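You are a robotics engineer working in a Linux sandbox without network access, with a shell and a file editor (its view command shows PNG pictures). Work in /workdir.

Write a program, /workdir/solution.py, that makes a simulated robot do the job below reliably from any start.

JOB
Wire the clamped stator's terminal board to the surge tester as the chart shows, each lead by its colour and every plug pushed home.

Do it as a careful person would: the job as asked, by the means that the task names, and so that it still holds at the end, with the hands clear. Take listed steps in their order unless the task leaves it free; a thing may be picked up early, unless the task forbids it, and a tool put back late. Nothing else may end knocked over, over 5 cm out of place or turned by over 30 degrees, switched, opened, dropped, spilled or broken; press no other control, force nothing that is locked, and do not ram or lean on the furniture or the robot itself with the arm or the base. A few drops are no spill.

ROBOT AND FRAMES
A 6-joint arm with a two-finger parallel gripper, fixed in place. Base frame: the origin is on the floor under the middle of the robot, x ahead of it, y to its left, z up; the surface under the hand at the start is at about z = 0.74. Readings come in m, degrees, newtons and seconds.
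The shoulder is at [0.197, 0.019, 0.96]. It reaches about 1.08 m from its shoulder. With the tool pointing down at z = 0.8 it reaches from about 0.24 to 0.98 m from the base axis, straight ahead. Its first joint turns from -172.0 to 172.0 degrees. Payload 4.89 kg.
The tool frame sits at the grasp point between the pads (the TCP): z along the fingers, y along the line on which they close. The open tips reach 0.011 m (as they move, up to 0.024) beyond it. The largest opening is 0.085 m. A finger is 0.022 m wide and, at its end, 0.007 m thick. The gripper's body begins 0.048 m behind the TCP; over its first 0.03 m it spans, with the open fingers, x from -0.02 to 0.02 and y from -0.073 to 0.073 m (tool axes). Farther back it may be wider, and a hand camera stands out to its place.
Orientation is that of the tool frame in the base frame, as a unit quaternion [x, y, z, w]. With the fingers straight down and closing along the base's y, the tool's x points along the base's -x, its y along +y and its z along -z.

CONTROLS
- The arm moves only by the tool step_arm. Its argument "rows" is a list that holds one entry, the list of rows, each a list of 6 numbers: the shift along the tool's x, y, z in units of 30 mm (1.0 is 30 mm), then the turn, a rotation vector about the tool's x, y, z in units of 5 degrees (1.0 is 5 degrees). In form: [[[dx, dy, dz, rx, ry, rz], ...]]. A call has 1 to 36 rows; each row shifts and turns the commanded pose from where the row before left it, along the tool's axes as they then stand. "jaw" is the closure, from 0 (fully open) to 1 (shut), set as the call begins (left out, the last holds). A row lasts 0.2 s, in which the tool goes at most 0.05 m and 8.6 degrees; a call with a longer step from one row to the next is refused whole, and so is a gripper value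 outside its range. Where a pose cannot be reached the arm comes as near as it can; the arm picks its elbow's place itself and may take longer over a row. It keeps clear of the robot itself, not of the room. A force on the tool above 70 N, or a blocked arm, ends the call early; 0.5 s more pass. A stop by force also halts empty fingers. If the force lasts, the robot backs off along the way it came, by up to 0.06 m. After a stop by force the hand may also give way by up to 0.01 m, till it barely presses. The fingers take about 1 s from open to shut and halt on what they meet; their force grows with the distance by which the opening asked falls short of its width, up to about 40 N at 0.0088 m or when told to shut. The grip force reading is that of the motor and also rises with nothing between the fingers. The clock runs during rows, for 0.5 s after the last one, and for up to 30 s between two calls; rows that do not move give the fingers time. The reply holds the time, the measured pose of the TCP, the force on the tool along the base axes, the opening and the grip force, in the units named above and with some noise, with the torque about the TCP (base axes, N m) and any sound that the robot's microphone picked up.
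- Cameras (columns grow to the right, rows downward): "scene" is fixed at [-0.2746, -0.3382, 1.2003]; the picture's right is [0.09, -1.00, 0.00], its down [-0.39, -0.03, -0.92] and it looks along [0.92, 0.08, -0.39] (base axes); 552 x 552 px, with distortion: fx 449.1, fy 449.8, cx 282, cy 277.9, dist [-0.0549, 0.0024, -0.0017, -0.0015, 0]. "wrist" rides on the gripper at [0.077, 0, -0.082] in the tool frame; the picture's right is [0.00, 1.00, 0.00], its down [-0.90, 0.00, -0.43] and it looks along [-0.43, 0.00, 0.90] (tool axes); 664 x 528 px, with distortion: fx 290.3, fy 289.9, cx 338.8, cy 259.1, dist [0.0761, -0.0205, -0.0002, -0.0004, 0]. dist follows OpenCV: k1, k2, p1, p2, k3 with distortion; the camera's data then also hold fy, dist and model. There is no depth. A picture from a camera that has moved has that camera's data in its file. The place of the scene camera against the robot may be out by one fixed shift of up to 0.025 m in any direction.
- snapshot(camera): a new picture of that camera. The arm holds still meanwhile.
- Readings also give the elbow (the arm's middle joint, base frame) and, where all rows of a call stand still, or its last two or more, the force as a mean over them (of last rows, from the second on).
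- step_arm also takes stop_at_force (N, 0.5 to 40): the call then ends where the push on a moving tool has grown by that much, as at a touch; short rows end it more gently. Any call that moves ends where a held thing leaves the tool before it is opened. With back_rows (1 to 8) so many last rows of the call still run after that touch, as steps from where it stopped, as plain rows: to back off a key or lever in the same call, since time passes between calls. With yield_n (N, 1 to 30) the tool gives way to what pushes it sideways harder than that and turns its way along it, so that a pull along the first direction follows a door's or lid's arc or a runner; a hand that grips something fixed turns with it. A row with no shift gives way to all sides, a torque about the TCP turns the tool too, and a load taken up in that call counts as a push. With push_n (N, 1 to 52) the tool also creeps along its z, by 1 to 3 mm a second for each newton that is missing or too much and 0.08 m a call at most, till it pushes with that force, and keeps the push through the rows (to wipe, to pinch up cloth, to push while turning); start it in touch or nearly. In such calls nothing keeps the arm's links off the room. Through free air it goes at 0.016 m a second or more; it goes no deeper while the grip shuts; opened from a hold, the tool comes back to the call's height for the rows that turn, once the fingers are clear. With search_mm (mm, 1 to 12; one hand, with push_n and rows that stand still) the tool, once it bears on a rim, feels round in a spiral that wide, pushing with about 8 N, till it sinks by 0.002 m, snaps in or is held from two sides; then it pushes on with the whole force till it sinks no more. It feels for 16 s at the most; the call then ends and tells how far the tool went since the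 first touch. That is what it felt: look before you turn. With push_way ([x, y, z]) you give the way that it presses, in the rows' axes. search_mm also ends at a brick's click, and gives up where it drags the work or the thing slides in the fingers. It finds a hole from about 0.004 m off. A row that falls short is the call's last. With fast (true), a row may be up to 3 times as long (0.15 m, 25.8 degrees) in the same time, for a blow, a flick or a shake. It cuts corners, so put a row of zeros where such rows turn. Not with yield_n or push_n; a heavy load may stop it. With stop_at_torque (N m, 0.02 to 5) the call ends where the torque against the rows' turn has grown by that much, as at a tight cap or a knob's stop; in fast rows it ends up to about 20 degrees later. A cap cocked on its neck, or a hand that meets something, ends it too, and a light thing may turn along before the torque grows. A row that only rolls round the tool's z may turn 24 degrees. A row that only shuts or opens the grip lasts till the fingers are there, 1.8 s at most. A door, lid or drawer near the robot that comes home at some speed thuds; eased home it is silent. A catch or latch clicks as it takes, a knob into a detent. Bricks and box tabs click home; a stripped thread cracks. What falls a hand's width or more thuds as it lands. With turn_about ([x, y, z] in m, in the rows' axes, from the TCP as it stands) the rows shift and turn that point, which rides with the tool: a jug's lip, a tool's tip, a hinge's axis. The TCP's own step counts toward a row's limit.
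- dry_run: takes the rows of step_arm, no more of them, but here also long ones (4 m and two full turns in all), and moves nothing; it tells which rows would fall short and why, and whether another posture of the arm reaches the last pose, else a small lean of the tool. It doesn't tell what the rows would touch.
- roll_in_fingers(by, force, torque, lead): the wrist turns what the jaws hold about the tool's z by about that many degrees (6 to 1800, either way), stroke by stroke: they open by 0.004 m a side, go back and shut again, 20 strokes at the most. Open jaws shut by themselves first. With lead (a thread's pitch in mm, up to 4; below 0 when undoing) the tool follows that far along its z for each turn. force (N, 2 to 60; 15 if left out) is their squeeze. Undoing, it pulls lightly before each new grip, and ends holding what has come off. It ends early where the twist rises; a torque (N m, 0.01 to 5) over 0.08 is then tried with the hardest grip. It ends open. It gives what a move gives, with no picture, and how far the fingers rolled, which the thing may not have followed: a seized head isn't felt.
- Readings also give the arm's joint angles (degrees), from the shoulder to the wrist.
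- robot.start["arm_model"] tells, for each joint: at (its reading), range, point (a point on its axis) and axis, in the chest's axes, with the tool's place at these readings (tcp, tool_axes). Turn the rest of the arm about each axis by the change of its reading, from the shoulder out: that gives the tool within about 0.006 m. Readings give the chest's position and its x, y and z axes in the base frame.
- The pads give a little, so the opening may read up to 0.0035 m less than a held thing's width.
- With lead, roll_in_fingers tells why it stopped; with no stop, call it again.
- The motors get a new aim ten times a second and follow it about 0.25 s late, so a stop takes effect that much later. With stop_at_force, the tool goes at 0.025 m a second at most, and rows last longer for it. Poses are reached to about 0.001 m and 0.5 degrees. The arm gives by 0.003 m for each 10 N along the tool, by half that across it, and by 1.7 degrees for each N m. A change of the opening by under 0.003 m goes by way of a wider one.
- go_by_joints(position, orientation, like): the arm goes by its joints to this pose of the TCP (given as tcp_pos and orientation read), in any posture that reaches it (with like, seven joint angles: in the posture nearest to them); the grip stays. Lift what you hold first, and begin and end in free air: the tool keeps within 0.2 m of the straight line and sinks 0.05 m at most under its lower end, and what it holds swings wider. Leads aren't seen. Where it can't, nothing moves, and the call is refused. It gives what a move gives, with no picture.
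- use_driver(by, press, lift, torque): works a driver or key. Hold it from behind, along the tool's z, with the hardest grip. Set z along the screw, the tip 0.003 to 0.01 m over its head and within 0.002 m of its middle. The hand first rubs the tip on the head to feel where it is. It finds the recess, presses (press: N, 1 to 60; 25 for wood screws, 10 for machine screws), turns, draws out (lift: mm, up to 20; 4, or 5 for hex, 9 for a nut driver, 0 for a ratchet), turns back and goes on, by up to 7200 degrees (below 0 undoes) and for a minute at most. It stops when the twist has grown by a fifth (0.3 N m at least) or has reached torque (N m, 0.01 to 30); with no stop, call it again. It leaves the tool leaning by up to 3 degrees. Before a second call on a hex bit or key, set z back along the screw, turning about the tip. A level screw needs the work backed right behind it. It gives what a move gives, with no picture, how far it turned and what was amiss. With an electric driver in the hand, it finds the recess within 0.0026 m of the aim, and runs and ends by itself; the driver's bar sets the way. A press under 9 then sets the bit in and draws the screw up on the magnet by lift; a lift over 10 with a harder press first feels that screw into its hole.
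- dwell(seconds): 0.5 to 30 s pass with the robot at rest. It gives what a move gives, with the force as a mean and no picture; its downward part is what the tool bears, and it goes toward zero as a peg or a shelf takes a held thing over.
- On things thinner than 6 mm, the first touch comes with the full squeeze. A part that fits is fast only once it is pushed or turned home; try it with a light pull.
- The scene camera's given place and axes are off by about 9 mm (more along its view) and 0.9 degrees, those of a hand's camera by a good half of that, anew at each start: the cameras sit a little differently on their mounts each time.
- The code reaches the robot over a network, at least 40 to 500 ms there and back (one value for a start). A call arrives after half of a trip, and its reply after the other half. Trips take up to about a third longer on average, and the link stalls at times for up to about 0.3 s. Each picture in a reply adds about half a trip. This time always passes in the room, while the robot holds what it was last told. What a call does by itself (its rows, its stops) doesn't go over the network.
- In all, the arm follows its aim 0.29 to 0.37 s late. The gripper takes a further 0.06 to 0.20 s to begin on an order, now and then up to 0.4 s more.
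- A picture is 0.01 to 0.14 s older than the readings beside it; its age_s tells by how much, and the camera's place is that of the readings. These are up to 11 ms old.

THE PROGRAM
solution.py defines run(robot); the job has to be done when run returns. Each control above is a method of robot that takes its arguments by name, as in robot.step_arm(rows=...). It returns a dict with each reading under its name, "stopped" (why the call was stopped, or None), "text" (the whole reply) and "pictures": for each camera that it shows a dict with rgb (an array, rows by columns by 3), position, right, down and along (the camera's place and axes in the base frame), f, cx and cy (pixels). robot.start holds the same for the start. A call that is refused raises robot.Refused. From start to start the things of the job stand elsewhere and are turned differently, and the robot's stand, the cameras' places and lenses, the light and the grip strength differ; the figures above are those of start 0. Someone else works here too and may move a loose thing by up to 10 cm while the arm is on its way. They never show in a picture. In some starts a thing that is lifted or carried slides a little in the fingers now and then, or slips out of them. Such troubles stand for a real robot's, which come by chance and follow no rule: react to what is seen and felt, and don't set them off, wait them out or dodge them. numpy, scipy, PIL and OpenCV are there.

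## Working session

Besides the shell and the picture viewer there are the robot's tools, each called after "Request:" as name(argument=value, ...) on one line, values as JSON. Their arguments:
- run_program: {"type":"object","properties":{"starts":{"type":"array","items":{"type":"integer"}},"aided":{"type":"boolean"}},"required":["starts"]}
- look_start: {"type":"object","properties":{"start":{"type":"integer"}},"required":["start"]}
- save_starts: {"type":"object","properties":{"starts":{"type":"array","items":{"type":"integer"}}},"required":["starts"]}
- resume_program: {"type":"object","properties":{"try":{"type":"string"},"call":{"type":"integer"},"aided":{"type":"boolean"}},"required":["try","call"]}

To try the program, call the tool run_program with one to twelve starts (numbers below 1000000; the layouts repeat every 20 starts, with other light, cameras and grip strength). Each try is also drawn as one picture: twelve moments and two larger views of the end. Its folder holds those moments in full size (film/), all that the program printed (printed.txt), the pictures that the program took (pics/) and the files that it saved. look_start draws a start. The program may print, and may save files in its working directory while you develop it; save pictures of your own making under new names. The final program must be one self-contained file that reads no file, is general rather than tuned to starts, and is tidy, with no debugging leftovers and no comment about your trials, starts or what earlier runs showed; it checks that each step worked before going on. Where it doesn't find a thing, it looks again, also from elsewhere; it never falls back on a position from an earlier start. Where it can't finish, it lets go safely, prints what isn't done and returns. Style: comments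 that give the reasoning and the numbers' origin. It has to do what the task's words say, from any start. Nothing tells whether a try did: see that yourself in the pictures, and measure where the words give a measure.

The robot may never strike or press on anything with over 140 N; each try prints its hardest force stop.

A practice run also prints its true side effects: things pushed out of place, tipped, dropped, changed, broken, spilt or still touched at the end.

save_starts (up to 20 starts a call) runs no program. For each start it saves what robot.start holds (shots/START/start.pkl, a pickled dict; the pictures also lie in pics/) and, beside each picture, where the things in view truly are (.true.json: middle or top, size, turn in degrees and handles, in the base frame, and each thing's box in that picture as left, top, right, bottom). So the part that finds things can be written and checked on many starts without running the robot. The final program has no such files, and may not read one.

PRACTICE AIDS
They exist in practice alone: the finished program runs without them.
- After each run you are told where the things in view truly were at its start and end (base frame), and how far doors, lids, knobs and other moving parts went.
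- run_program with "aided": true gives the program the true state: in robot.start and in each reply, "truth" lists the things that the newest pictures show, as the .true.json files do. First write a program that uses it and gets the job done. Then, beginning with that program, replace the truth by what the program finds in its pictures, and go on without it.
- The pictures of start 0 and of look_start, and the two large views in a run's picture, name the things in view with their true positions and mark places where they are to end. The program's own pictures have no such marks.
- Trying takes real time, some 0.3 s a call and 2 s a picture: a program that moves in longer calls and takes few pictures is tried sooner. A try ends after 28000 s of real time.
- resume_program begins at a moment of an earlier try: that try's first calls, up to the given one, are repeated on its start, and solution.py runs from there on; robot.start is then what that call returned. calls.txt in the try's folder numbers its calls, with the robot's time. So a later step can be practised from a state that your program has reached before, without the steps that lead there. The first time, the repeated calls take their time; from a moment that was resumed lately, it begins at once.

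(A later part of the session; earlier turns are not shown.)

View /workdir/v/a.png

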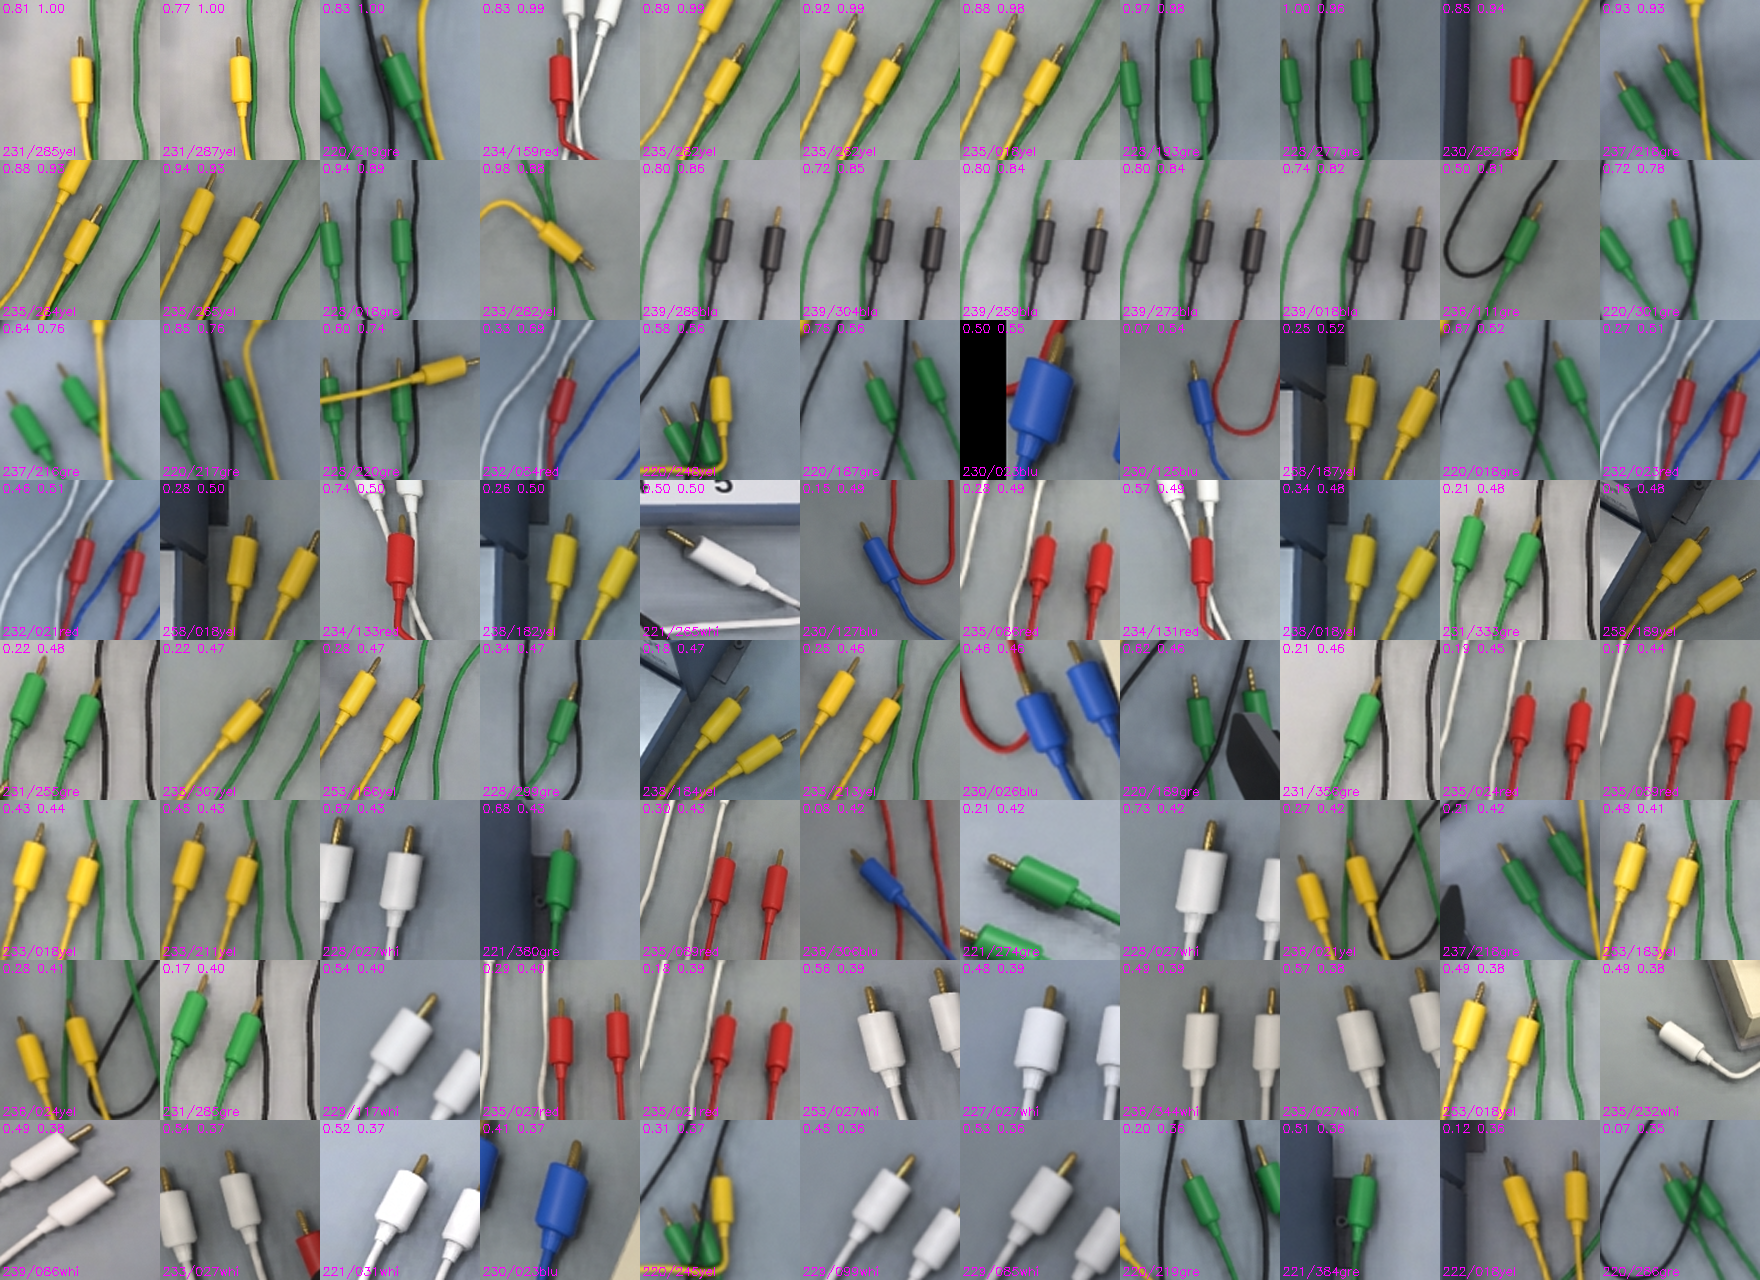

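```bash
cd /workdir && ls && cmp solution.py final_030.py && wc -l src/*.py solution.py && cat build.sh final.sh
```

```text
__pycache__
bare.py
build.sh
checks.pkl
dets.pkl
dev.py
devwrap.py
draws.pkl
e1.py
e2.py
e3.py
e4.py
e5.py
e6.py
exp0.py
exp1.py
exp10.py
exp11.py
exp12.py
exp13.py
exp14.py
exp15.py
exp15_tail.py
exp16.py
exp16_tail.py
exp2.py
exp3.py
exp4.py
exp5.py
exp6.py
exp7.py
exp8.py
exp9.py
final.sh
final_024.py
final_030.py
fl.pkl
held.pkl
holds.pkl
hts.pkl
layouts.pkl
lg.py
lib.py
lint.py
mkres.py
mont.py
nt.sh
o1.txt
o2.txt
pics
pk.py
pm.py
pm2.py
runs
seq.py
shots
solution.py
src
src_old1
src_old10
src_old2
src_old3
src_old4
src_old5
src_old6
src_old7
src_old8
src_old9
src_tmp
stand.pkl
stand2.pkl
start0
sub.py
sv.sh
t1.py
t10.py
t11.py
t12.py
t13.py
t14.py
t15.py
t16.py
t17.py
t18.py
t19.py
t2.py
t20.py
t21.py
t22.py
t23.py
t24.py
t25.py
t26.py
t27.py
t28.py
t29.py
t3.py
t30.py
t31.py
t32.py
t33.py
t34.py
t35.py
t36.py
t37.py
t38.py
t39.py
t4.py
t40.py
t41.py
t42.py
t43.py
t44.py
t45.py
t46.py
t47.py
t48.py
t49.py
t5.py
t50.py
t51.py
t52.py
t53.py
t54.py
t55.py
t56.py
t57.py
t58.py
t59.py
t6.py
t60.py
t61.py
t62.py
t63.py
t64.py
t65.py
t66.py
t67.py
t68.py
t69.py
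t7.py
t70.py
t8.py
t9.py
tl.py
twins.pkl
v
ways.sh
    90 src/a_head.py
   223 src/b_arm.py
   126 src/c_sockets.py
    54 src/d_bench.py
    71 src/e_chart.py
   302 src/f_plugs.py
   300 src/w_job.py
   506 src/x_hands.py
   255 src/y_shift.py
   162 src/z_run.py
  2070 solution.py
  4159 total
#!/bin/bash
# build.sh [experiment]: development build of solution.py
cd /workdir
if [ -n "$1" ]; then cat src/[a-y]_*.py $1 devwrap.py > solution.py; else cat src/[a-z]_*.py devwrap.py > solution.py; fi
python3 -m py_compile solution.py
#!/bin/bash
# final.sh: the program as handed in
cd /workdir
cat src/[a-z]_*.py | grep -v -E '^\s*note\(' > solution.py
python3 - <<'PY'
import re
t=open('solution.py').read()
t=re.sub(r'([^\n])\n\n(# -----)',r'\1\n\n\n\2',t)
t=re.sub(r'(# -----[^\n]*\n)\n+(class |def )',r'\1\n\2',t)
open('solution.py','w').write(t)
PY
python3 -m py_compile solution.py && grep -c "note(" solution.py; wc solution.py
```

```bash
cd /workdir && cat src/z_run.py
```

```text
# ---------------------------------------------------------------- the job

class Job(Shifter):
    """Decides afresh after every step, from what stands in the sockets and what is seen on the table."""

    PATIENCE, STEPS = 16, 100   # tries for one plug, and for all

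    def __init__(self, robot):
        super().__init__(robot)
        self.wanted = []                                  # the chart's colour for each socket
        self.tried = {colour: [] for colour in COLOURS}   # what has been tried since a plug of this colour last went home
        self.presses = [0] * 12                           # how often the hand has gone to press each socket's plug in again
        self.felt = set()                                 # the sockets at which it got there since it last took a lead
        self.doubted = []                                 # the sockets whose plugs did not look home at the last check
        self.pops, self.checked = 0, False                # pops heard until then, and whether nothing was touched since

    def burden(self, plug, sight):
        """How much it speaks against taking this plug next.

        A cable drags along what lies on it, and an outer plug's cable sweeps its twin against the units.  A lead
        that has been begun is finished before more cables come to lie on it."""
        covers = 6 * np.sqrt(sight.covers(plug)) + 3 * np.sqrt(sum(map(sight.covers, sight.twins(plug))))
        return (covers + 0.8 * sight.sweeps(plug) + 10 * abs(self.bench.local(plug.middle)[1]) + 5 * (1 - plug.quality)
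                + 0.5 * self.worn(plug.middle, 0.01) - 2.5 * len(self.sockets_with(plug.colour)) + 0.4 * len(self.tried[plug.colour]))

    def empty_sockets(self, colour):
        return [socket for socket in range(12) if self.wanted[socket] == colour and socket not in self.standing]

    def socket_for(self, plug):
        """The nearer socket comes first, so that the twin is dragged least."""
        return min(self.empty_sockets(plug.colour), key=lambda socket: np.linalg.norm(self.bench.sockets[socket] - plug.face))

    def choose(self, colours):
        """The colour to work on next, and a sight that shows a loose plug of it, if one was found."""
        begun = [colour for colour in colours if self.sockets_with(colour)]
        sight = self.find(begun or colours)
        if not sight:
            self.phantoms = []
            return min(begun or colours, key=lambda colour: len(self.tried[colour])), None
        plug = min((p for p in sight.plugs if p.colour in colours), key=lambda p: self.burden(p, sight))
        note("seen", *["%s %.2f %.1f," % (p.colour[:3], p.quality, self.burden(p, sight)) for p in sight.plugs], [p.colour[:3] for p in sight.doubtful])
        self.side = np.sign(self.bench.local(plug.face)[1])
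        self.threaded = any(map(sight.covers, [plug] + sight.twins(plug)))
        if (self.tried[plug.colour] or plug.quality < 0.9 or unit(sight.eye - plug.face)[2] < 0.8
                or not self.plan(plug, sight.others(plug), self.socket_for(plug))):
            # While nothing can be done, the look moves along the cable, of which the fingers hide much.
            back = 0.06 * (self.tried[plug.colour].count(None) % 3)
            closer = self.overview(plug.middle - plug.way * back, 0.25 + back / 2)
            own = [p for p in closer.plugs if p.colour == plug.colour]
            if all(p.gap(plug.middle) > 0.01 for p in own):
                self.phantoms.append(plug.middle)
            if own or plug.quality < 0.9:
                sight = closer
        return plug.colour, sight

    def work_on(self, colour, sight):
        """Do the simplest thing for this lead that is possible and has not failed too often."""
        tried = self.tried[colour]
        self.wary = bool(tried)
        plugs = [p for p in sight.plugs if p.colour == colour] if sight else []
        burdens = [self.burden(p, sight) for p in plugs]
        # Each failure of a way adds 1 to its rank.  A plug with a cable close along it is better moved first.
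        options = [(rank + burden - min(burdens), way, (plug, sight, self.socket_for(plug))) for plug, burden in zip(plugs, burdens)
                   for way, rank in ((self.connect, 3.6 * (sight.cables.flanks(plug) > 0.5)),
                                     (self.move_plug, 1.5), (self.draw_cable, 2.6))]
        if self.sockets_with(colour) and (plugs or not sight or len(tried) > 2):
            options.append((5.2 - 0.25 * len(tried), self.haul, (colour, self.empty_sockets(colour)[0])))
        # After the plug has been shifted, taking it as it lies deserves a fresh try.
        counts = tried if not tried or tried[-1] == self.connect else [way for way in tried if way != self.connect]
        for _, way, arguments in sorted(options, key=lambda option: option[0] + counts.count(option[1])):
            note("==", colour, arguments[-1], way.__name__, len(plugs), len(tried))
            tried.append(way)
            if way(*arguments):
                return
            tried.pop()
        tried += [None] * (1 if sight else 4)
        raise Trouble(f"the {colour} plug lies where the hand cannot get at it" if plugs else f"no loose {colour} plug was seen")

    def check_sockets(self):
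        """Look at the sockets from six sides, and feel for every plug that is not as it should be.

        A slow pull on a cable can draw a plug without a sound, so this is done at the end as well as after a pop."""
        bench, unsure = self.bench, self.unsure
        self.pops, self.unsure = self.arm.heard("pop"), None
        views = [self.look_at(panel.mean(0) + 0.02 * UP, 0.27, yaw=bench.yaw + turn, lean=0.8)
                 for panel in np.split(bench.sockets, 2) for turn in (0.6, 0, -0.6)]
        self.doubted = []
        for socket, colour in enumerate(self.wanted):
            # A plug shows by 0.14 or more, an empty socket mostly by less than 0.11.  One that is home fits flush by -0.02
            # or more, one that rests unlatched mostly by less than -0.1.  Cables can spoil both, so touch counts for more.
            shows, flush = standing_plug(views, bench.sockets[socket], colour)
            note("home?", socket, shows, flush)
            looks_home = min(shows - 0.13, flush + 0.04) > -0.06 * (socket in self.felt)
            if socket in self.standing and not looks_home or socket == unsure and shows > 0.13:
                self.doubted.append(socket)
        again = [socket for socket in self.doubted if self.presses[socket] < 3]
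        note("doubted", self.doubted, again)
        self.checked = not again
        for socket in again:
            while self.presses[socket] < 3:
                self.presses[socket] += 1
                if self.press_in(socket, self.wanted[socket]):
                    self.felt.add(socket)
                    self.tried[self.wanted[socket]] = []
                    break

    def recover(self):
        """After trouble: put down what the hand holds and take the hand away."""
        try:
            if self.holding():
                self.set_down()
            self.let_go()
            self.rise()
        except Trouble as trouble:
            print(trouble)

    def wire(self):
        """Take step after step until every plug stands and has been checked, or nothing is left to try."""
        for _ in range(self.STEPS):
            colours, before = [c for c in self.open_colours() if len(self.tried[c]) < self.PATIENCE], set(self.standing)
            try:
                if self.pops < self.arm.heard("pop") or self.unsure is not None or not (colours or self.checked):
                    self.check_sockets()
                elif colours:
                    self.checked, self.felt = False, set()
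                    self.work_on(*self.choose(colours))
                else:
                    break
            except SETBACKS as trouble:
                print(f"Trying again: {trouble}")
                note("trouble", trouble)
                self.recover()
            for socket in set(self.standing) - before:
                self.tried[self.wanted[socket]], self.spots, self.presses[socket] = [], [], 0

    def do(self):
        self.wanted = self.study()
        # The side far from the shoulder is cleared first, since a lead from the cramped side may have to be laid out there.
        self.side = np.sign(self.bench.local(self.base)[1]) * -1
        for side in (-self.side, self.side):
            with suppress(*SETBACKS):
                self.overview(self.bench.at(0.05, 0.33 * side))
        self.wire()
        # The hand ends open and well above the leads.
        self.travel(self.viewpoint(self.bench.at(-0.04, 0, PANEL_HEIGHT), 0.35, self.bench.yaw), opening=WIDE)


def run(robot):
    job = Job(robot)
    try:
        job.do()
    except Trouble as trouble:
        print(trouble)
    if not job.wanted:
        print("Not done: no lead is wired")
    for socket, colour in enumerate(job.wanted):
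        place = f"socket {socket % 6 + 1} of the {'tester' if socket >= 6 else 'terminal board'}"
        if socket not in job.standing:
            print(f"Not done: {place} lacks its {colour} plug")
        elif socket in job.doubted:
            print(f"Not done: the {colour} plug in {place} does not look home")
```

```bash
cd /workdir && cat src/x_hands.py
```

```text
# ---------------------------------------------------------------- taking a plug and pushing it home

PAD_CORNER = np.array([-0.011, 0.0, 0.024])   # the corner of a nearly shut pad that is lowest in a leaning hand
ROUND_PLUG = 0.024   # opening that clears a plug by 4.5 mm a side, too little to gather a cable in with it
LOOK_UP = 0.05       # height over a grasp from which the plug is seen between the fingers
THICK, THIN = (0.0125, 0.0162), (0.0006, 0.0055)   # what the shut fingers read on a plug's body, and on a pin or a cable


def plug_in_hand(slant):
    """Face and way, in tool axes, of a plug taken from the table at this angle between its pin and the fingers.

    The pads' corner reaches 6.5 mm below the plug's axis, 1 mm short of the table."""
    way = np.array([np.sin(slant), 0, np.cos(slant)])
    above = np.array([np.cos(slant), 0, -np.sin(slant)])
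    return PAD_CORNER + 0.0065 * above + (0.0065 * (np.tan(slant) - 1 / np.tan(slant)) / 2 + HOLD) * way, way


def grasp_pose(plug, slant):
    """The pose in which the fingers, leaning along a lying plug with the camera on top, hold it at this slant."""
    axes = tool_axes(bearing(plug.way), np.pi / 2 - slant + np.arcsin(plug.way[2]), np.pi)
    return plug.face - axes @ plug_in_hand(slant)[0], axes


def upright_pose(point, held, yaw):
    """The pose in which the held plug points straight down with its face at `point`, the fingers leaning out along `yaw`."""
    face, way = held
    axes = tool_axes(yaw, np.arctan2(way[0], way[2]), 0)
    axes = Rot.from_rotvec(np.cross(axes @ way, -UP)).as_matrix() @ axes
    return point - axes @ face, axes


def slip(held, now):
    """By how much a plug has turned in the fingers, and how far it has slid out of them."""
    (face, way), (new_face, new_way) = held, now
    return np.arctan2(new_way[0], new_way[2]) - np.arctan2(way[0], way[2]), (new_face - face - HOLD * (new_way - way)) @ new_way


def at_height(pose, z):
    return np.r_[pose[0][:2], z], pose[1]


def fingers_fit(pose, opening, others):
    """Whether the fingers' ends, which are 3.5 mm thick to either side of these points, stay 1 mm off other plugs."""
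    points = pose[0] + np.array([(x, s * (opening / 2 + 0.0035), z) for s in (-1, 1) for x in (-0.009, 0, 0.009)
                                 for z in (0.021, 0.012, 0.003)]) @ pose[1].T
    return all(other.gap(points).min() > 0.0045 for other in others)


class Hands(Scout):
    """Takes plugs from the table and puts them into sockets."""

    def __init__(self, robot):
        super().__init__(robot)
        self.gripped = None     # the widths that the fingers read for as long as they hold what they were closed on
        self.wary = False       # whether the lead at hand has given trouble, so that it is carried slowly
        self.threaded = False   # whether another lead passes over the one at hand
        self.spots = []         # where something has been gripped or laid since the last plug went home
        self.unsure = None      # the socket at which a plug left the fingers, so that it may or may not stand there

    def worn(self, points, radius):
        """How often each of these places has been tried in vain."""
        return sum((np.linalg.norm(points - spot, axis=-1) < radius for spot in self.spots), np.zeros(np.shape(points)[:-1]))

    def turning_path(self, start, goal, face, corners, kin, gap):
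        """Poses that take a held plug's face through corners (u, v, h) while the hand turns over, or None."""
        roll = (kin.joints(*goal) - kin.joints(*start))[0, 5]
        if np.isnan(roll):
            return None
        a, b = (Rot.from_matrix(pose[1]).as_euler("ZYZ") for pose in (start, goal))
        turn = np.array([wrap(b[0] - a[0]), b[1] - a[1], roll + wrap(b[2] - a[2] - roll)])
        first, last = (self.bench.local(pose[0] + pose[1] @ face) for pose in (start, goal))
        corners = np.array([first, *corners, last])
        marks = np.r_[0, np.cumsum(np.linalg.norm(np.diff(corners, axis=0), axis=1) + 1e-6)]
        along = np.linspace(0, marks[-1], max(70, int(marks[-1] / 0.01)))
        points = self.bench.origin + np.array([np.interp(along, marks, c) for c in corners.T]).T @ self.bench.frame
        # The turn is made over that share of the way on which the arm has room for it.
        for begin, end in ((0.15, 0.85), (0.4, 1.0), (0.0, 0.5), (0.65, 1.0)):
            angles = a + ramp((along - marks[1]) / (marks[-1] - marks[1]), begin, end)[:, None] * turn
            if corners[:, 2].max() > 0.3:
                angles += self.steering(points, angles, face, kin, gap)
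            axes = Rot.from_euler("ZYZ", angles).as_matrix()
            path = list(zip(points - axes @ face, axes))
            if self.passable(path, 0.015, gap, kin):
                return path
        return None

    def steering(self, points, angles, face, kin, gap):
        """The least changes of the hand's yaw and lean that keep a high path within the arm's reach and end stops.

        It is the cheapest way through a grid of such changes, which is searched at every fifth point."""
        changes = np.stack(np.meshgrid(np.arange(-7, 8) * 0.17, np.arange(-8, 3) * 0.15, [0], indexing="ij"), -1)[:, :, 0]
        size = np.linalg.norm(changes, axis=-1)
        keys, tables = np.linspace(0, len(points) - 1, len(points) // 5).astype(int), [np.where(size, np.inf, 0)]
        for k in keys[1:]:
            axes = Rot.from_euler("ZYZ", angles[k] + changes.reshape(-1, 3)).as_matrix()
            gaps = self.clearance(list(zip(points[k] - axes @ face, axes)), 0.015, kin).reshape(size.shape)
            tables.append(minimum_filter(tables[-1], 3, mode="nearest") + np.where(gaps > gap, size + 3 * (gaps < 0.01), np.inf))
            if np.isinf(tables[-1].min()):
                return 0
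        way = [np.zeros(3)]
        for table in tables[-2::-1]:
            way.insert(0, changes.reshape(-1, 3)[np.where(np.abs(changes - way[0]).max(-1) < 0.2, table, np.inf).argmin()])
        return np.array([np.interp(np.arange(len(points)), keys, column) for column in np.transpose(way)]).T

    def carry_path(self, start, held, socket, yaw, kin, gap, detour=()):
        """Poses that take a held plug to above a socket and turn it upright, or None.

        After the corners of the detour, if any, the way leads over the table in front of the panels, so that the
        cable trails there and not over the sockets, and high enough to pass over the other leads."""
        point = self.bench.sockets[socket]
        u, v, h = self.bench.local(start[0] + start[1] @ held[0])
        for high in (0.18, 0.155, 0.13) if len(self.standing) > 1 else (0.13,):
            goal = upright_pose(point + UP * (high - PANEL_HEIGHT), held, yaw)
            for lane, rise in ((-0.10, 0.06), (-0.10, 0.12), (-0.13, 0.06), (-0.05, 0.12)):
                corners = [(u, v, max(rise, h)), *detour]
                corners += [(min(lane, u), np.clip(corners[-1][1], -0.25, 0.25), high), (lane, self.bench.local(point)[1], high)]
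                path = self.turning_path(start, goal, held[0], corners, kin, gap)
                if path:
                    return path
        return None

    def lifting_paths(self, start, held, socket, yaw, kin, landing):
        """The way up and the way down of a carry that lifts the whole lead clear and lets its far plug down at `landing`, or None.

        The hand rises over the cable, so that what lies across it slides off nearly in its place.  At 0.46 m the
        far plug touches down; drawn toward the robot, it tips over so that its pin points away."""
        u, v, _ = self.bench.local(start[0] + start[1] @ (held[0] - 0.13 * held[1]))
        to_u, to_v, _ = self.bench.local(landing)
        for top, back in product((0.6, 0.55), (0.2, 0.12)):
            path = self.carry_path(start, held, socket, yaw, kin, 0.002,
                                   [(u, v, 0.3), (u, v, top), (to_u, to_v, top), (to_u, to_v, 0.46), (to_u - back, to_v, 0.27)])
            if path:
                k = max(k for k, (place, _) in enumerate(path) if place[2] > self.bench.table + 0.52)
                return path[:k], path[k:]
        return None

    def insertion_yaws(self, held, socket, kin):
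        """The directions of the fingers with which a plug so held can go into the socket, with their gaps to other leads."""
        yaws = self.bench.yaw + np.radians(np.arange(-90, 91, 10))
        home = [upright_pose(self.bench.sockets[socket] - UP * 0.002, held, yaw) for yaw in yaws]
        boxes = self.obstacles(but=socket)
        good = self.clearance(home, ROUND_PLUG, kin, boxes) > 0.001
        for shift in (lambda axes: UP * 0.09, lambda axes: axes[:, 2] * -0.07):
            good &= self.clearance([moved(pose, shift(pose[1])) for pose in home], ROUND_PLUG, kin, boxes) > 0
        # A standing plug's cable arches up to 7 cm over the panel.
        return yaws[good], self.clearance(home, ROUND_PLUG, kin, self.obstacles(0.02, 0.07, socket))[good]

    def plan(self, plug, others, socket, postures=None):
        """The best way to take this plug and put it in: (posture, slant, yaw at the socket), or None.

        Under 30 degrees of slant the hand would meet the table at the grasp; over 45 it would lean on standing plugs."""
        bench = self.bench
        mates = self.sockets_with(plug.colour)
        side = np.sign(((bench.sockets[mates[0]] if mates else plug.face) - bench.sockets[socket]) @ bench.left)
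        options = []
        for kin in postures or self.arm.postures:
            for slant in np.radians([30, 35, 40, 45]):
                grasp, held = grasp_pose(plug, slant), plug_in_hand(slant)
                if (self.clearance([grasp, moved(grasp, UP * LOOK_UP)], ROUND_PLUG, kin).min() < 0.003
                        or not fingers_fit(grasp, ROUND_PLUG, others)):
                    continue
                for yaw, gap in zip(*self.insertion_yaws(held, socket, kin)):
                    roll = np.sign((kin.joints(*upright_pose(bench.sockets[socket], held, yaw)) - kin.joints(*grasp))[0, 5])
                    # The cable ends up on the side to which the hand rolls; a hand turned that way lets it fall to the front.
                    cost = (abs(yaw - bench.yaw - roll * 0.9) + 0.8 * (roll != side) + 3 * abs(slant - np.radians(32))
                            + 25 * max(-gap, 0) + 0.4 * (kin is not self.arm.kin) + 0.3 * (kin.sense > 0))
                    options.append((cost, kin, slant, yaw))
        for _, kin, slant, yaw in sorted(options, key=lambda o: o[0])[:20]:
            if self.carry_path(grasp_pose(plug, slant), plug_in_hand(slant), socket, yaw, kin, 0.002):
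                return kin, slant, yaw
        return None

    def handiness(self, middles, yaws, others, postures=None):
        """For plugs that would lie so: 1 if they and slightly different ones can be taken, less if only some can."""
        bench = self.bench
        ways = np.c_[np.cos(yaws), np.sin(yaws), 0 * yaws]
        faces = middles + ways * BODY / 2
        u, v, _ = bench.local(middles).T
        # The table ends 0.21 m in front of the panels' middle and 0.6 m to either side.
        free = (u > -0.15) & (np.abs(v) < 0.52) & (np.minimum(bench.room(faces + ways * PIN), bench.room(faces - ways * BODY)) > 0.012)
        for other in others:
            free &= other.gap(middles) > 0.03
        slant, share = np.radians(35), np.zeros(len(faces))
        for swivel in (-0.25, 0, 0.25) if free.any() else ():
            axes = Rot.from_euler("ZYZ", [(yaw + swivel, np.pi / 2 + slant, np.pi) for yaw in yaws[free]]).as_matrix()
            poses = list(zip(faces[free] - axes @ plug_in_hand(slant)[0], axes))
            share[free] += np.max([(self.clearance(poses, 0.045, kin) > 0.004) * (0.9 if kin.sense > 0 else 1)
                                   for kin in postures or self.arm.postures], 0) / 3
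        return share

    def landing(self, colour, sight, near):
        """A free and handy place for the far plug of a lifted lead, on the same side of the panels as the place `near`."""
        bench = self.bench
        side = np.sign(bench.local(near)[1])
        places = np.array([bench.at(u, v * side, RADIUS) for u in np.arange(0.06, 0.19, 0.03) for v in np.arange(0.24, 0.43, 0.03)])
        # The plug comes to lie up to 9 cm nearer than the hand was when it touched down, and some 2 cm to either side.
        rests = [places - bench.away * back + bench.left * aside for back, aside in ((0.03, 0), (0.06, -0.02), (0.06, 0.02), (0.09, 0))]
        others = [p for p in sight.plugs + sight.doubtful if p.colour != colour]
        cost = sum(1.5 * (1 - self.handiness(rest, np.full(len(rest), bench.yaw), others)) + sight.cables.clutter(rest, 0.02, colour)
                   + 20 * np.maximum(0.07 - bench.room(rest), 0) for rest in rests)
        return places[(cost + 4 * np.linalg.norm(places - near, axis=1) + self.worn(places, 0.001)).argmin()]

    def twin_landing(self, plug, sight):
        """Where this plug's twin is to land if their lead has to be lifted clear, else None.

        A lead that is threaded through another would carry that along like a ring on a string."""
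        lift = not self.sockets_with(plug.colour) and (self.threaded or sight.sweeps(plug))
        return self.landing(plug.colour, sight, plug.middle) if lift else None

    def reach(self, goal):
        """Go gently to a pose in two legs; the second makes up for what the joints' friction left over in the first."""
        arm = self.arm
        short = moved(goal, unit(arm.aim[0] - goal[0]) * 0.012)
        if arm.go(*short, step=0.02, settle=2, stop_at_force=7):
            arm.go(goal[0] + short[0] - arm.pose[0], goal[1], step=0.004, settle=2, stop_at_force=7)
        # A finger that stands on a cable stays 4 mm high, which still gives a grip.
        if arm.pose[0][2] - goal[0][2] > 0.005:
            raise Trouble("the fingers did not get down beside the plug")

    def close(self, widths):
        """Shut the fingers, and check by their opening that they hold the right thing and nothing with it."""
        self.arm.grip(0)
        self.arm.trim()
        self.gripped = widths
        note("grip", self.arm.width, self.arm.force)
        if not widths[0] < self.arm.width < widths[1]:
            self.gripped = None
            raise Trouble(f"the fingers closed to {self.arm.width * 1000:.1f} mm, not on what they were meant for alone")

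    def holding(self):
        return self.gripped is not None and self.arm.width > self.gripped[0]

    def let_go(self):
        """Open and lift the hand.  If it has carried a lead, it comes upright, so that the cable slides off the fingers."""
        arm, carried, self.gripped = self.arm, self.gripped, None
        if arm.width < 0.02:
            arm.grip(ROUND_PLUG)
        arm.trim()
        place, axes = arm.aim
        tips, lean, paths = place + 0.02 * axes[:, 2], np.arccos(np.clip(-axes[2, 2], -1, 1)), []
        for rest in (0.1, 0.3, 0.5) if carried and lean > 0.7 else ():
< truncated lines 243-252 >
...* LOOK_UP), kin, opening=ROUND_PLUG)
        near = fit_lying(arm.look(), plug)
        note("near", near.quality, (near.face - plug.face) * 1000, near.way[2])
        if near.quality < 0.6:
            raise Trouble("the plug is not where it was seen")
        if self.clearance([pose_for(near)], opening)[0] < 0:
            raise Trouble("there is no room for the hand at the plug")
        if opening != ROUND_PLUG:
            arm.grip(opening)
        self.reach(pose_for(near))
        self.close(THICK if opening == ROUND_PLUG else THIN)
        return near

    def carry(self, path, step=0.03, settle=2, pull=None):
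        """Take the held plug along a path, stopping at this pull if one is given, and check that it is still there."""
        arrived = self.arm.follow(path, step, settle, **{"stop_at_force": pull} if pull else {})
        if not self.holding():
            raise Trouble("the plug slipped out of the fingers")
        if not arrived:
            raise Trouble(f"the hand was stopped on its way: {self.arm.reading['stopped'] or 'out of reach'}")

    def connect(self, plug, sight, socket):
        """Take a plug as it lies and put it into its socket.  Returns whether there was a way to."""
        plan = self.plan(plug, sight.others(plug), socket)
        if plan:
            kin, slant, yaw = plan
            note("plan", kin.sense, np.degrees(slant), np.degrees(yaw - self.bench.yaw), self.bench.local(plug.face))
            self.spots.append(plug.middle)
            self.deliver(self.grip_plug(plug, kin, lambda p: grasp_pose(p, slant)), socket, yaw, self.twin_landing(plug, sight))
        return bool(plan)

    def deliver(self, plug, socket, yaw, landing):
        """Put the plug just gripped into its socket, lifting its lead clear on the way if there is a `landing` for its twin."""
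        arm = self.arm
        place, axes = arm.pose
        held = (plug.face - place) @ axes * [1, 0, 1], unit(plug.way @ axes * [1, 0, 1])
        path = self.carry_path(arm.aim, held, socket, yaw, arm.kin, -0.004)
        if not path:
            raise Trouble("there is no way from here to the socket")
        lifting = landing is not None and self.lifting_paths(arm.aim, held, socket, yaw, arm.kin, landing)
        note("lift", landing is not None and self.bench.local(landing), bool(lifting))
        self.put_in(plug.colour, held, socket, yaw, path, lifting)

    def put_in(self, colour, held, socket, yaw, path, lifting):
        """Carry the held plug along the lifting paths, if any, or else the plain one, and push it home.

        If it does not get there or will not go in, it goes back along the plain path to the table."""
        try:
            if lifting:
                # A guarded move is slow, and let down slowly the far plug skates up to 0.25 m on its pin.
                self.carry(lifting[0], settle=0, pull=8)
                self.carry(lifting[1], step=0.042)
            else:
                self.carry(path, pull=5 if self.wary or self.among_loops(path[:1])[0] else None)
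            self.unsure = socket
            self.seat(held, socket, yaw)
        except Trouble:
            if self.holding():
                # A lead that was caught on its way up is not drawn taut a second time.
                caught, self.unsure = lifting and self.unsure is None, None
                self.go_back(path, 4 if caught else 12)
            raise
        self.standing[socket], self.unsure = colour, None
        self.withdraw()

    def go_back(self, path, pull):
        """Take the held plug back along a path to just above its start, unless this pull holds it up."""
        arm = self.arm
        k = np.argmin([np.linalg.norm((p - arm.pose[0]) * [1, 1, 0.3]) + 0.1 * np.linalg.norm(R - arm.pose[1]) for p, R in path])
        back = through(arm.aim, at_height(arm.aim, max(path[k][0][2], arm.aim[0][2])), path[k])
        arm.follow(back + [pose for pose in path[k::-1] if pose[0][2] > path[0][0][2] + 0.025], stop_at_force=pull)

    def set_down(self):
        """Lower what the hand holds till it touches, so that it does not fall when the fingers open."""
        arm = self.arm
        lowest = (arm.aim[0] + np.array([PAD_CORNER, PAD_CORNER * [-1, 1, 1]]) @ arm.aim[1].T)[:, 2].min()
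        if lowest > self.bench.table + 0.005:
            arm.go(*moved(arm.aim, UP * (self.bench.table + 0.002 - lowest)), step=0.004, stop_at_force=3)

    def measure_hold(self, held):
        """The plug's place in the fingers, seen against two backgrounds."""
        arm = self.arm
        sights = [(arm.look(), arm.pose)]
        self.carry([moved(arm.aim, -0.015 * UP - 0.02 * self.bench.away)])
        sights.append((arm.look(), arm.pose))
        face, way = plug_between_fingers(sights, held)
        turn, slide = slip(held, (face, way))
        note("held", *held, np.degrees(turn), slide * 1000, face[1] * 1000)
        # The pictures may be out by -7 to 4 degrees and by 2 mm; within that, the grasp itself tells more.
        if -7 < np.degrees(turn) < 4:
            face, way = held[0] * [1, 0, 1] + [0, face[1], 0] + held[1] * slide * (abs(slide) > 0.002), held[1]
        return face, way

    def seat(self, held, socket, yaw):
        """From above its socket, push the held plug home until it snaps."""
        arm, point = self.arm, self.bench.sockets[socket]
        above, tried = arm.aim[0][2], []
        for attempt in range(4):
            held = self.measure_hold(held)
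            # Each attempt comes from another side, so that the cables lie differently.
            yaws = sorted(self.insertion_yaws(held, socket, arm.kin)[0], key=lambda y: abs(y - yaw) + sum(abs(y - t) < 0.3 for t in tried))
            # The hand keeps its height while it turns, unless the wrist's end stop is in the way up there.
            ways = [(y, between(arm.aim, at_height(upright_pose(point, held, y), z)))
                    for y in yaws for z in (arm.aim[0][2], point[2] + 0.12)]
            yaw, path = next((way for way in ways if self.passable(way[1], 0.015, 0)), (yaw, None))
            if not path or not 0.25 < held[1][0] < 0.75:   # a slant of 15 to 49 degrees
                raise Trouble("the plug has slid in the fingers")
            tried.append(yaw)
            home = upright_pose(point, held, yaw)
            self.carry(path, settle=0)
            # The hand may come down on another lead's arch, which gives way to a firmer push.
            if arm.go(*moved(home, UP * (PIN + 0.008)), step=0.02, settle=2, stop_at_force=9 + 4 * attempt):
                for stroke in (2 * attempt, 2 * attempt + 1, None):
                    snaps = arm.heard("snap")
                    home = self.find_mouth(home)
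                    if not home:
                        break
                    snapped, lowest = self.push_home(home, snaps), arm.pose[0][2]
                    if snapped and self.sits_flat():
                        return
                    self.draw_out(0.017)
                    if not snapped and lowest < home[0][2] - 0.004:
                        raise Trouble("the plug gave way in the fingers instead of going in")
                    if stroke is not None:
                        # The plug's face has stopped on a squeezed cable; this much higher the pin's tip is 1 mm over the panel.
                        self.rake(at_height(home, lowest + 0.0142 + 0.0006 * snapped), stroke)
            arm.trim()
            self.carry([moved(arm.aim, UP * 0.03)], step=0.01, settle=0)
            self.carry(between(arm.aim, at_height(arm.aim, above)), pull=5)
        raise Trouble("the plug did not go into its socket")

    def find_mouth(self, home):
        """Dab the pin on the panel till it sinks in.  Returns `home` moved to where it did, or None.

        Sliding the pin about under a push would turn the plug in the fingers.  Each dab goes to where the mouth
        most likely is: the aim is out by some 1.7 mm along the fingers and 1 mm across, now and then by more."""
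        def taken(offsets):
            """The chance that the mouth takes a pin which comes down this far off its middle."""
            return ramp(np.linalg.norm(offsets[..., :2], axis=-1), 0.0016, 0.0008)

        arm, ahead = self.arm, heading(bearing(home[1][:, 2]))
        along, across = (m.ravel() * 0.0005 for m in np.mgrid[-16:17, -8:9])
        spots = along[:, None] * ahead + across[:, None] * np.cross(UP, ahead)
        belief = (1 + ((along / 0.0017) ** 2 + (across / 0.001) ** 2) / 4) ** -3
        lag = (arm.aim[0] - arm.pose[0]) * [1, 1, 0]   # what the joints' friction has left over
        heights = []
        for _ in range(14):
            spot = spots[(taken(spots[:, None] - spots) @ belief).argmax()]
            over = moved(home, spot + lag + UP * (PIN + 0.004))
            arm.follow([at_height(arm.aim, over[0][2]), over, at_height(over, home[0][2] + 0.005)], step=0.003, settle=2, stop_at_force=6)
            heights.append(arm.pose[0][2] - home[0][2])
            # On the panel the pin leaves the plug 14 to 16 mm high; a little lower, it is sticking in the mouth.
            if 0.0105 < heights[-1] < (heights[-2] - 0.0017 if len(heights) > 1 else 0.013):
                note("stick", heights[-1] * 1000)
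                arm.go(*at_height(arm.aim, home[0][2] + 0.005), step=0.003, settle=2, stop_at_force=10)
            off = arm.pose[0] - home[0]
            note("in", spot * 1000, off * 1000, arm.force)
            if self.holding() and off[2] < 0.0105:
                return moved(home, off * [1, 1, 0])
            # Touches that keep coming too early, or later and later, show that the plug is not held as measured.
            astray = len(heights) > 2 and (min(heights[-3:]) > 0.0185 or max(heights[-2:]) < np.median(heights[:3]) - 0.0008)
            if astray or not self.holding():
                return None
            belief *= 1 - 0.9 * taken(spots - off)
            lag += 0.5 * (spot - off) * [1, 1, 0]
        return None

    def push_home(self, home, snaps, strokes=3):
        """Press the plug down; returns whether there have been more snaps than `snaps`.

        The detent takes 12 to 17 N and the arm gives 3 mm for 10 N; from about 22 N on the plug slides in the fingers."""
        arm = self.arm
        for depth in 0.0065 + 0.0025 * np.arange(strokes):
            arm.go(*at_height(arm.aim, home[0][2] - depth), step=0.002, settle=3)
            note("home", (arm.pose[0] - home[0]) * 1000, arm.force, arm.heard("snap") - snaps)
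            if arm.force[2] > (12 if arm.heard("snap") > snaps else 21) or arm.reading["stopped"]:
                break
        return arm.heard("snap") > snaps

    def sits_flat(self):
        """Take the push off a plug that has snapped.  On the panel it rises by 0.2 mm at most, on a cable by 0.5 mm or more."""
        arm, pressed = self.arm, self.arm.pose[0][2]
        arm.go(*arm.pose, settle=2)
        if arm.force[2] > 0:
            arm.go(*moved(arm.aim, UP * 0.0003 * (arm.force[2] + 1)), settle=2)
        note("flat", (arm.pose[0][2] - pressed) * 1000, arm.force)
        return arm.pose[0][2] - pressed < 0.00035

    def draw_out(self, height):
        """Lift the held plug out of its socket.  Returns whether it was heard to pop."""
        arm, pops = self.arm, self.arm.heard("pop")
        arm.go(*at_height(arm.aim, arm.pose[0][2] + height), step=0.004, settle=2)
        return arm.heard("pop") > pops

    def rake(self, centre, stroke):
        """Use the pin, which is just over the panel at the pose `centre`, to push aside a cable that has got under the plug."""
        arm, bench = self.arm, self.bench
        note("rake", stroke, arm.force)
        angles = bench.yaw + np.arange(16) * np.pi / 8
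        steps = np.arange(0.003, 0.064, 0.003)
        free = [0.003 * np.argmax(np.r_[self.clearance([moved(centre, heading(a) * s) for s in steps], 0.015) < 0.003, True])
                for a in angles]

        def spot(angle, distance, up=0.0):
            room = np.interp(angle, angles, free, period=2 * np.pi)
            return moved(centre, heading(angle) * min(distance, room) + UP * up)

        # Ever wider spirals take turns with straight strokes to each side.
        if stroke % 2 == 0:
            path = [spot(2 * np.pi * t, (0.02 + 0.008 * stroke) * min(t, 1)) for t in np.linspace(0, 2, 97)]
        else:
            angle = bench.yaw + {1: np.pi, 3: 0, 5: np.pi / 2, 7: -np.pi / 2}[stroke]
            path = [spot(0, 0, 0.02), spot(angle + np.pi, 0.016, 0.02), spot(angle + np.pi, 0.016), spot(angle, 0.06)]
        arm.follow(path, step=0.008, settle=0, stop_at_force=8)
        arm.follow(through(arm.aim, moved(arm.aim, UP * 0.003), moved(centre, UP * 0.003)), step=0.008, settle=2, stop_at_force=8)

    def withdraw(self):
        """Take the push off a standing plug, open, and leave along the fingers and then upward."""
        arm = self.arm
        self.gripped = None
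        arm.go(*arm.pose, settle=0)
        arm.grip(ROUND_PLUG)
        arm.trim()
        arm.go(arm.aim[0] - arm.aim[1][:, 2] * 0.06, step=0.02, stop_at_force=4)
        self.rise()

    def reach_standing(self, home, kin):
        """Set the open fingers round a plug that stands in its socket, coming along them."""
        self.travel(moved(home, home[1][:, 2] * -0.07), kin, opening=ROUND_PLUG)
        self.reach(home)

    def press_in(self, socket, colour):
        """Feel for a plug in a socket and push it home if there is one.  Returns whether the fingers could tell."""
        arm, held = self.arm, plug_in_hand(np.radians(35))
        ways = [(gap - (kin is not arm.kin), kin, yaw) for kin in arm.postures for yaw, gap in zip(*self.insertion_yaws(held, socket, kin))]
        if not ways:
            raise Trouble("there is no room for the hand at a standing plug")
        # Each try comes from another side, in case a cable was in the way.
        _, kin, yaw = max(ways, key=lambda way: way[0] - 0.02 * self.worn(self.bench.sockets[socket] - 0.05 * heading(way[2]), 0.02))
        self.spots.append(self.bench.sockets[socket] - 0.05 * heading(yaw))
        # Held 5 mm higher than usual, the plug can be pushed all the way before the fingers meet the panel.
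        home = upright_pose(self.bench.sockets[socket] + UP * 0.005, held, yaw)
        self.reach_standing(home, kin)
        # If a cable holds the hand up by 4 mm, the fingers would close on the plug's boot and tell nothing.
        if np.linalg.norm(arm.pose[0] - home[0]) < 0.0035:
            arm.grip(0)
        note("press", socket, arm.width, np.degrees(yaw - self.bench.yaw), kin.sense)
        found, empty = THICK[0] < arm.width < THICK[1], arm.width < THIN[1]
        if found:
            self.standing[socket] = colour
            self.push_home(home, arm.heard("snap"), strokes=5)
        elif empty:
            self.standing.pop(socket, None)
        self.withdraw()
        return found or empty
```

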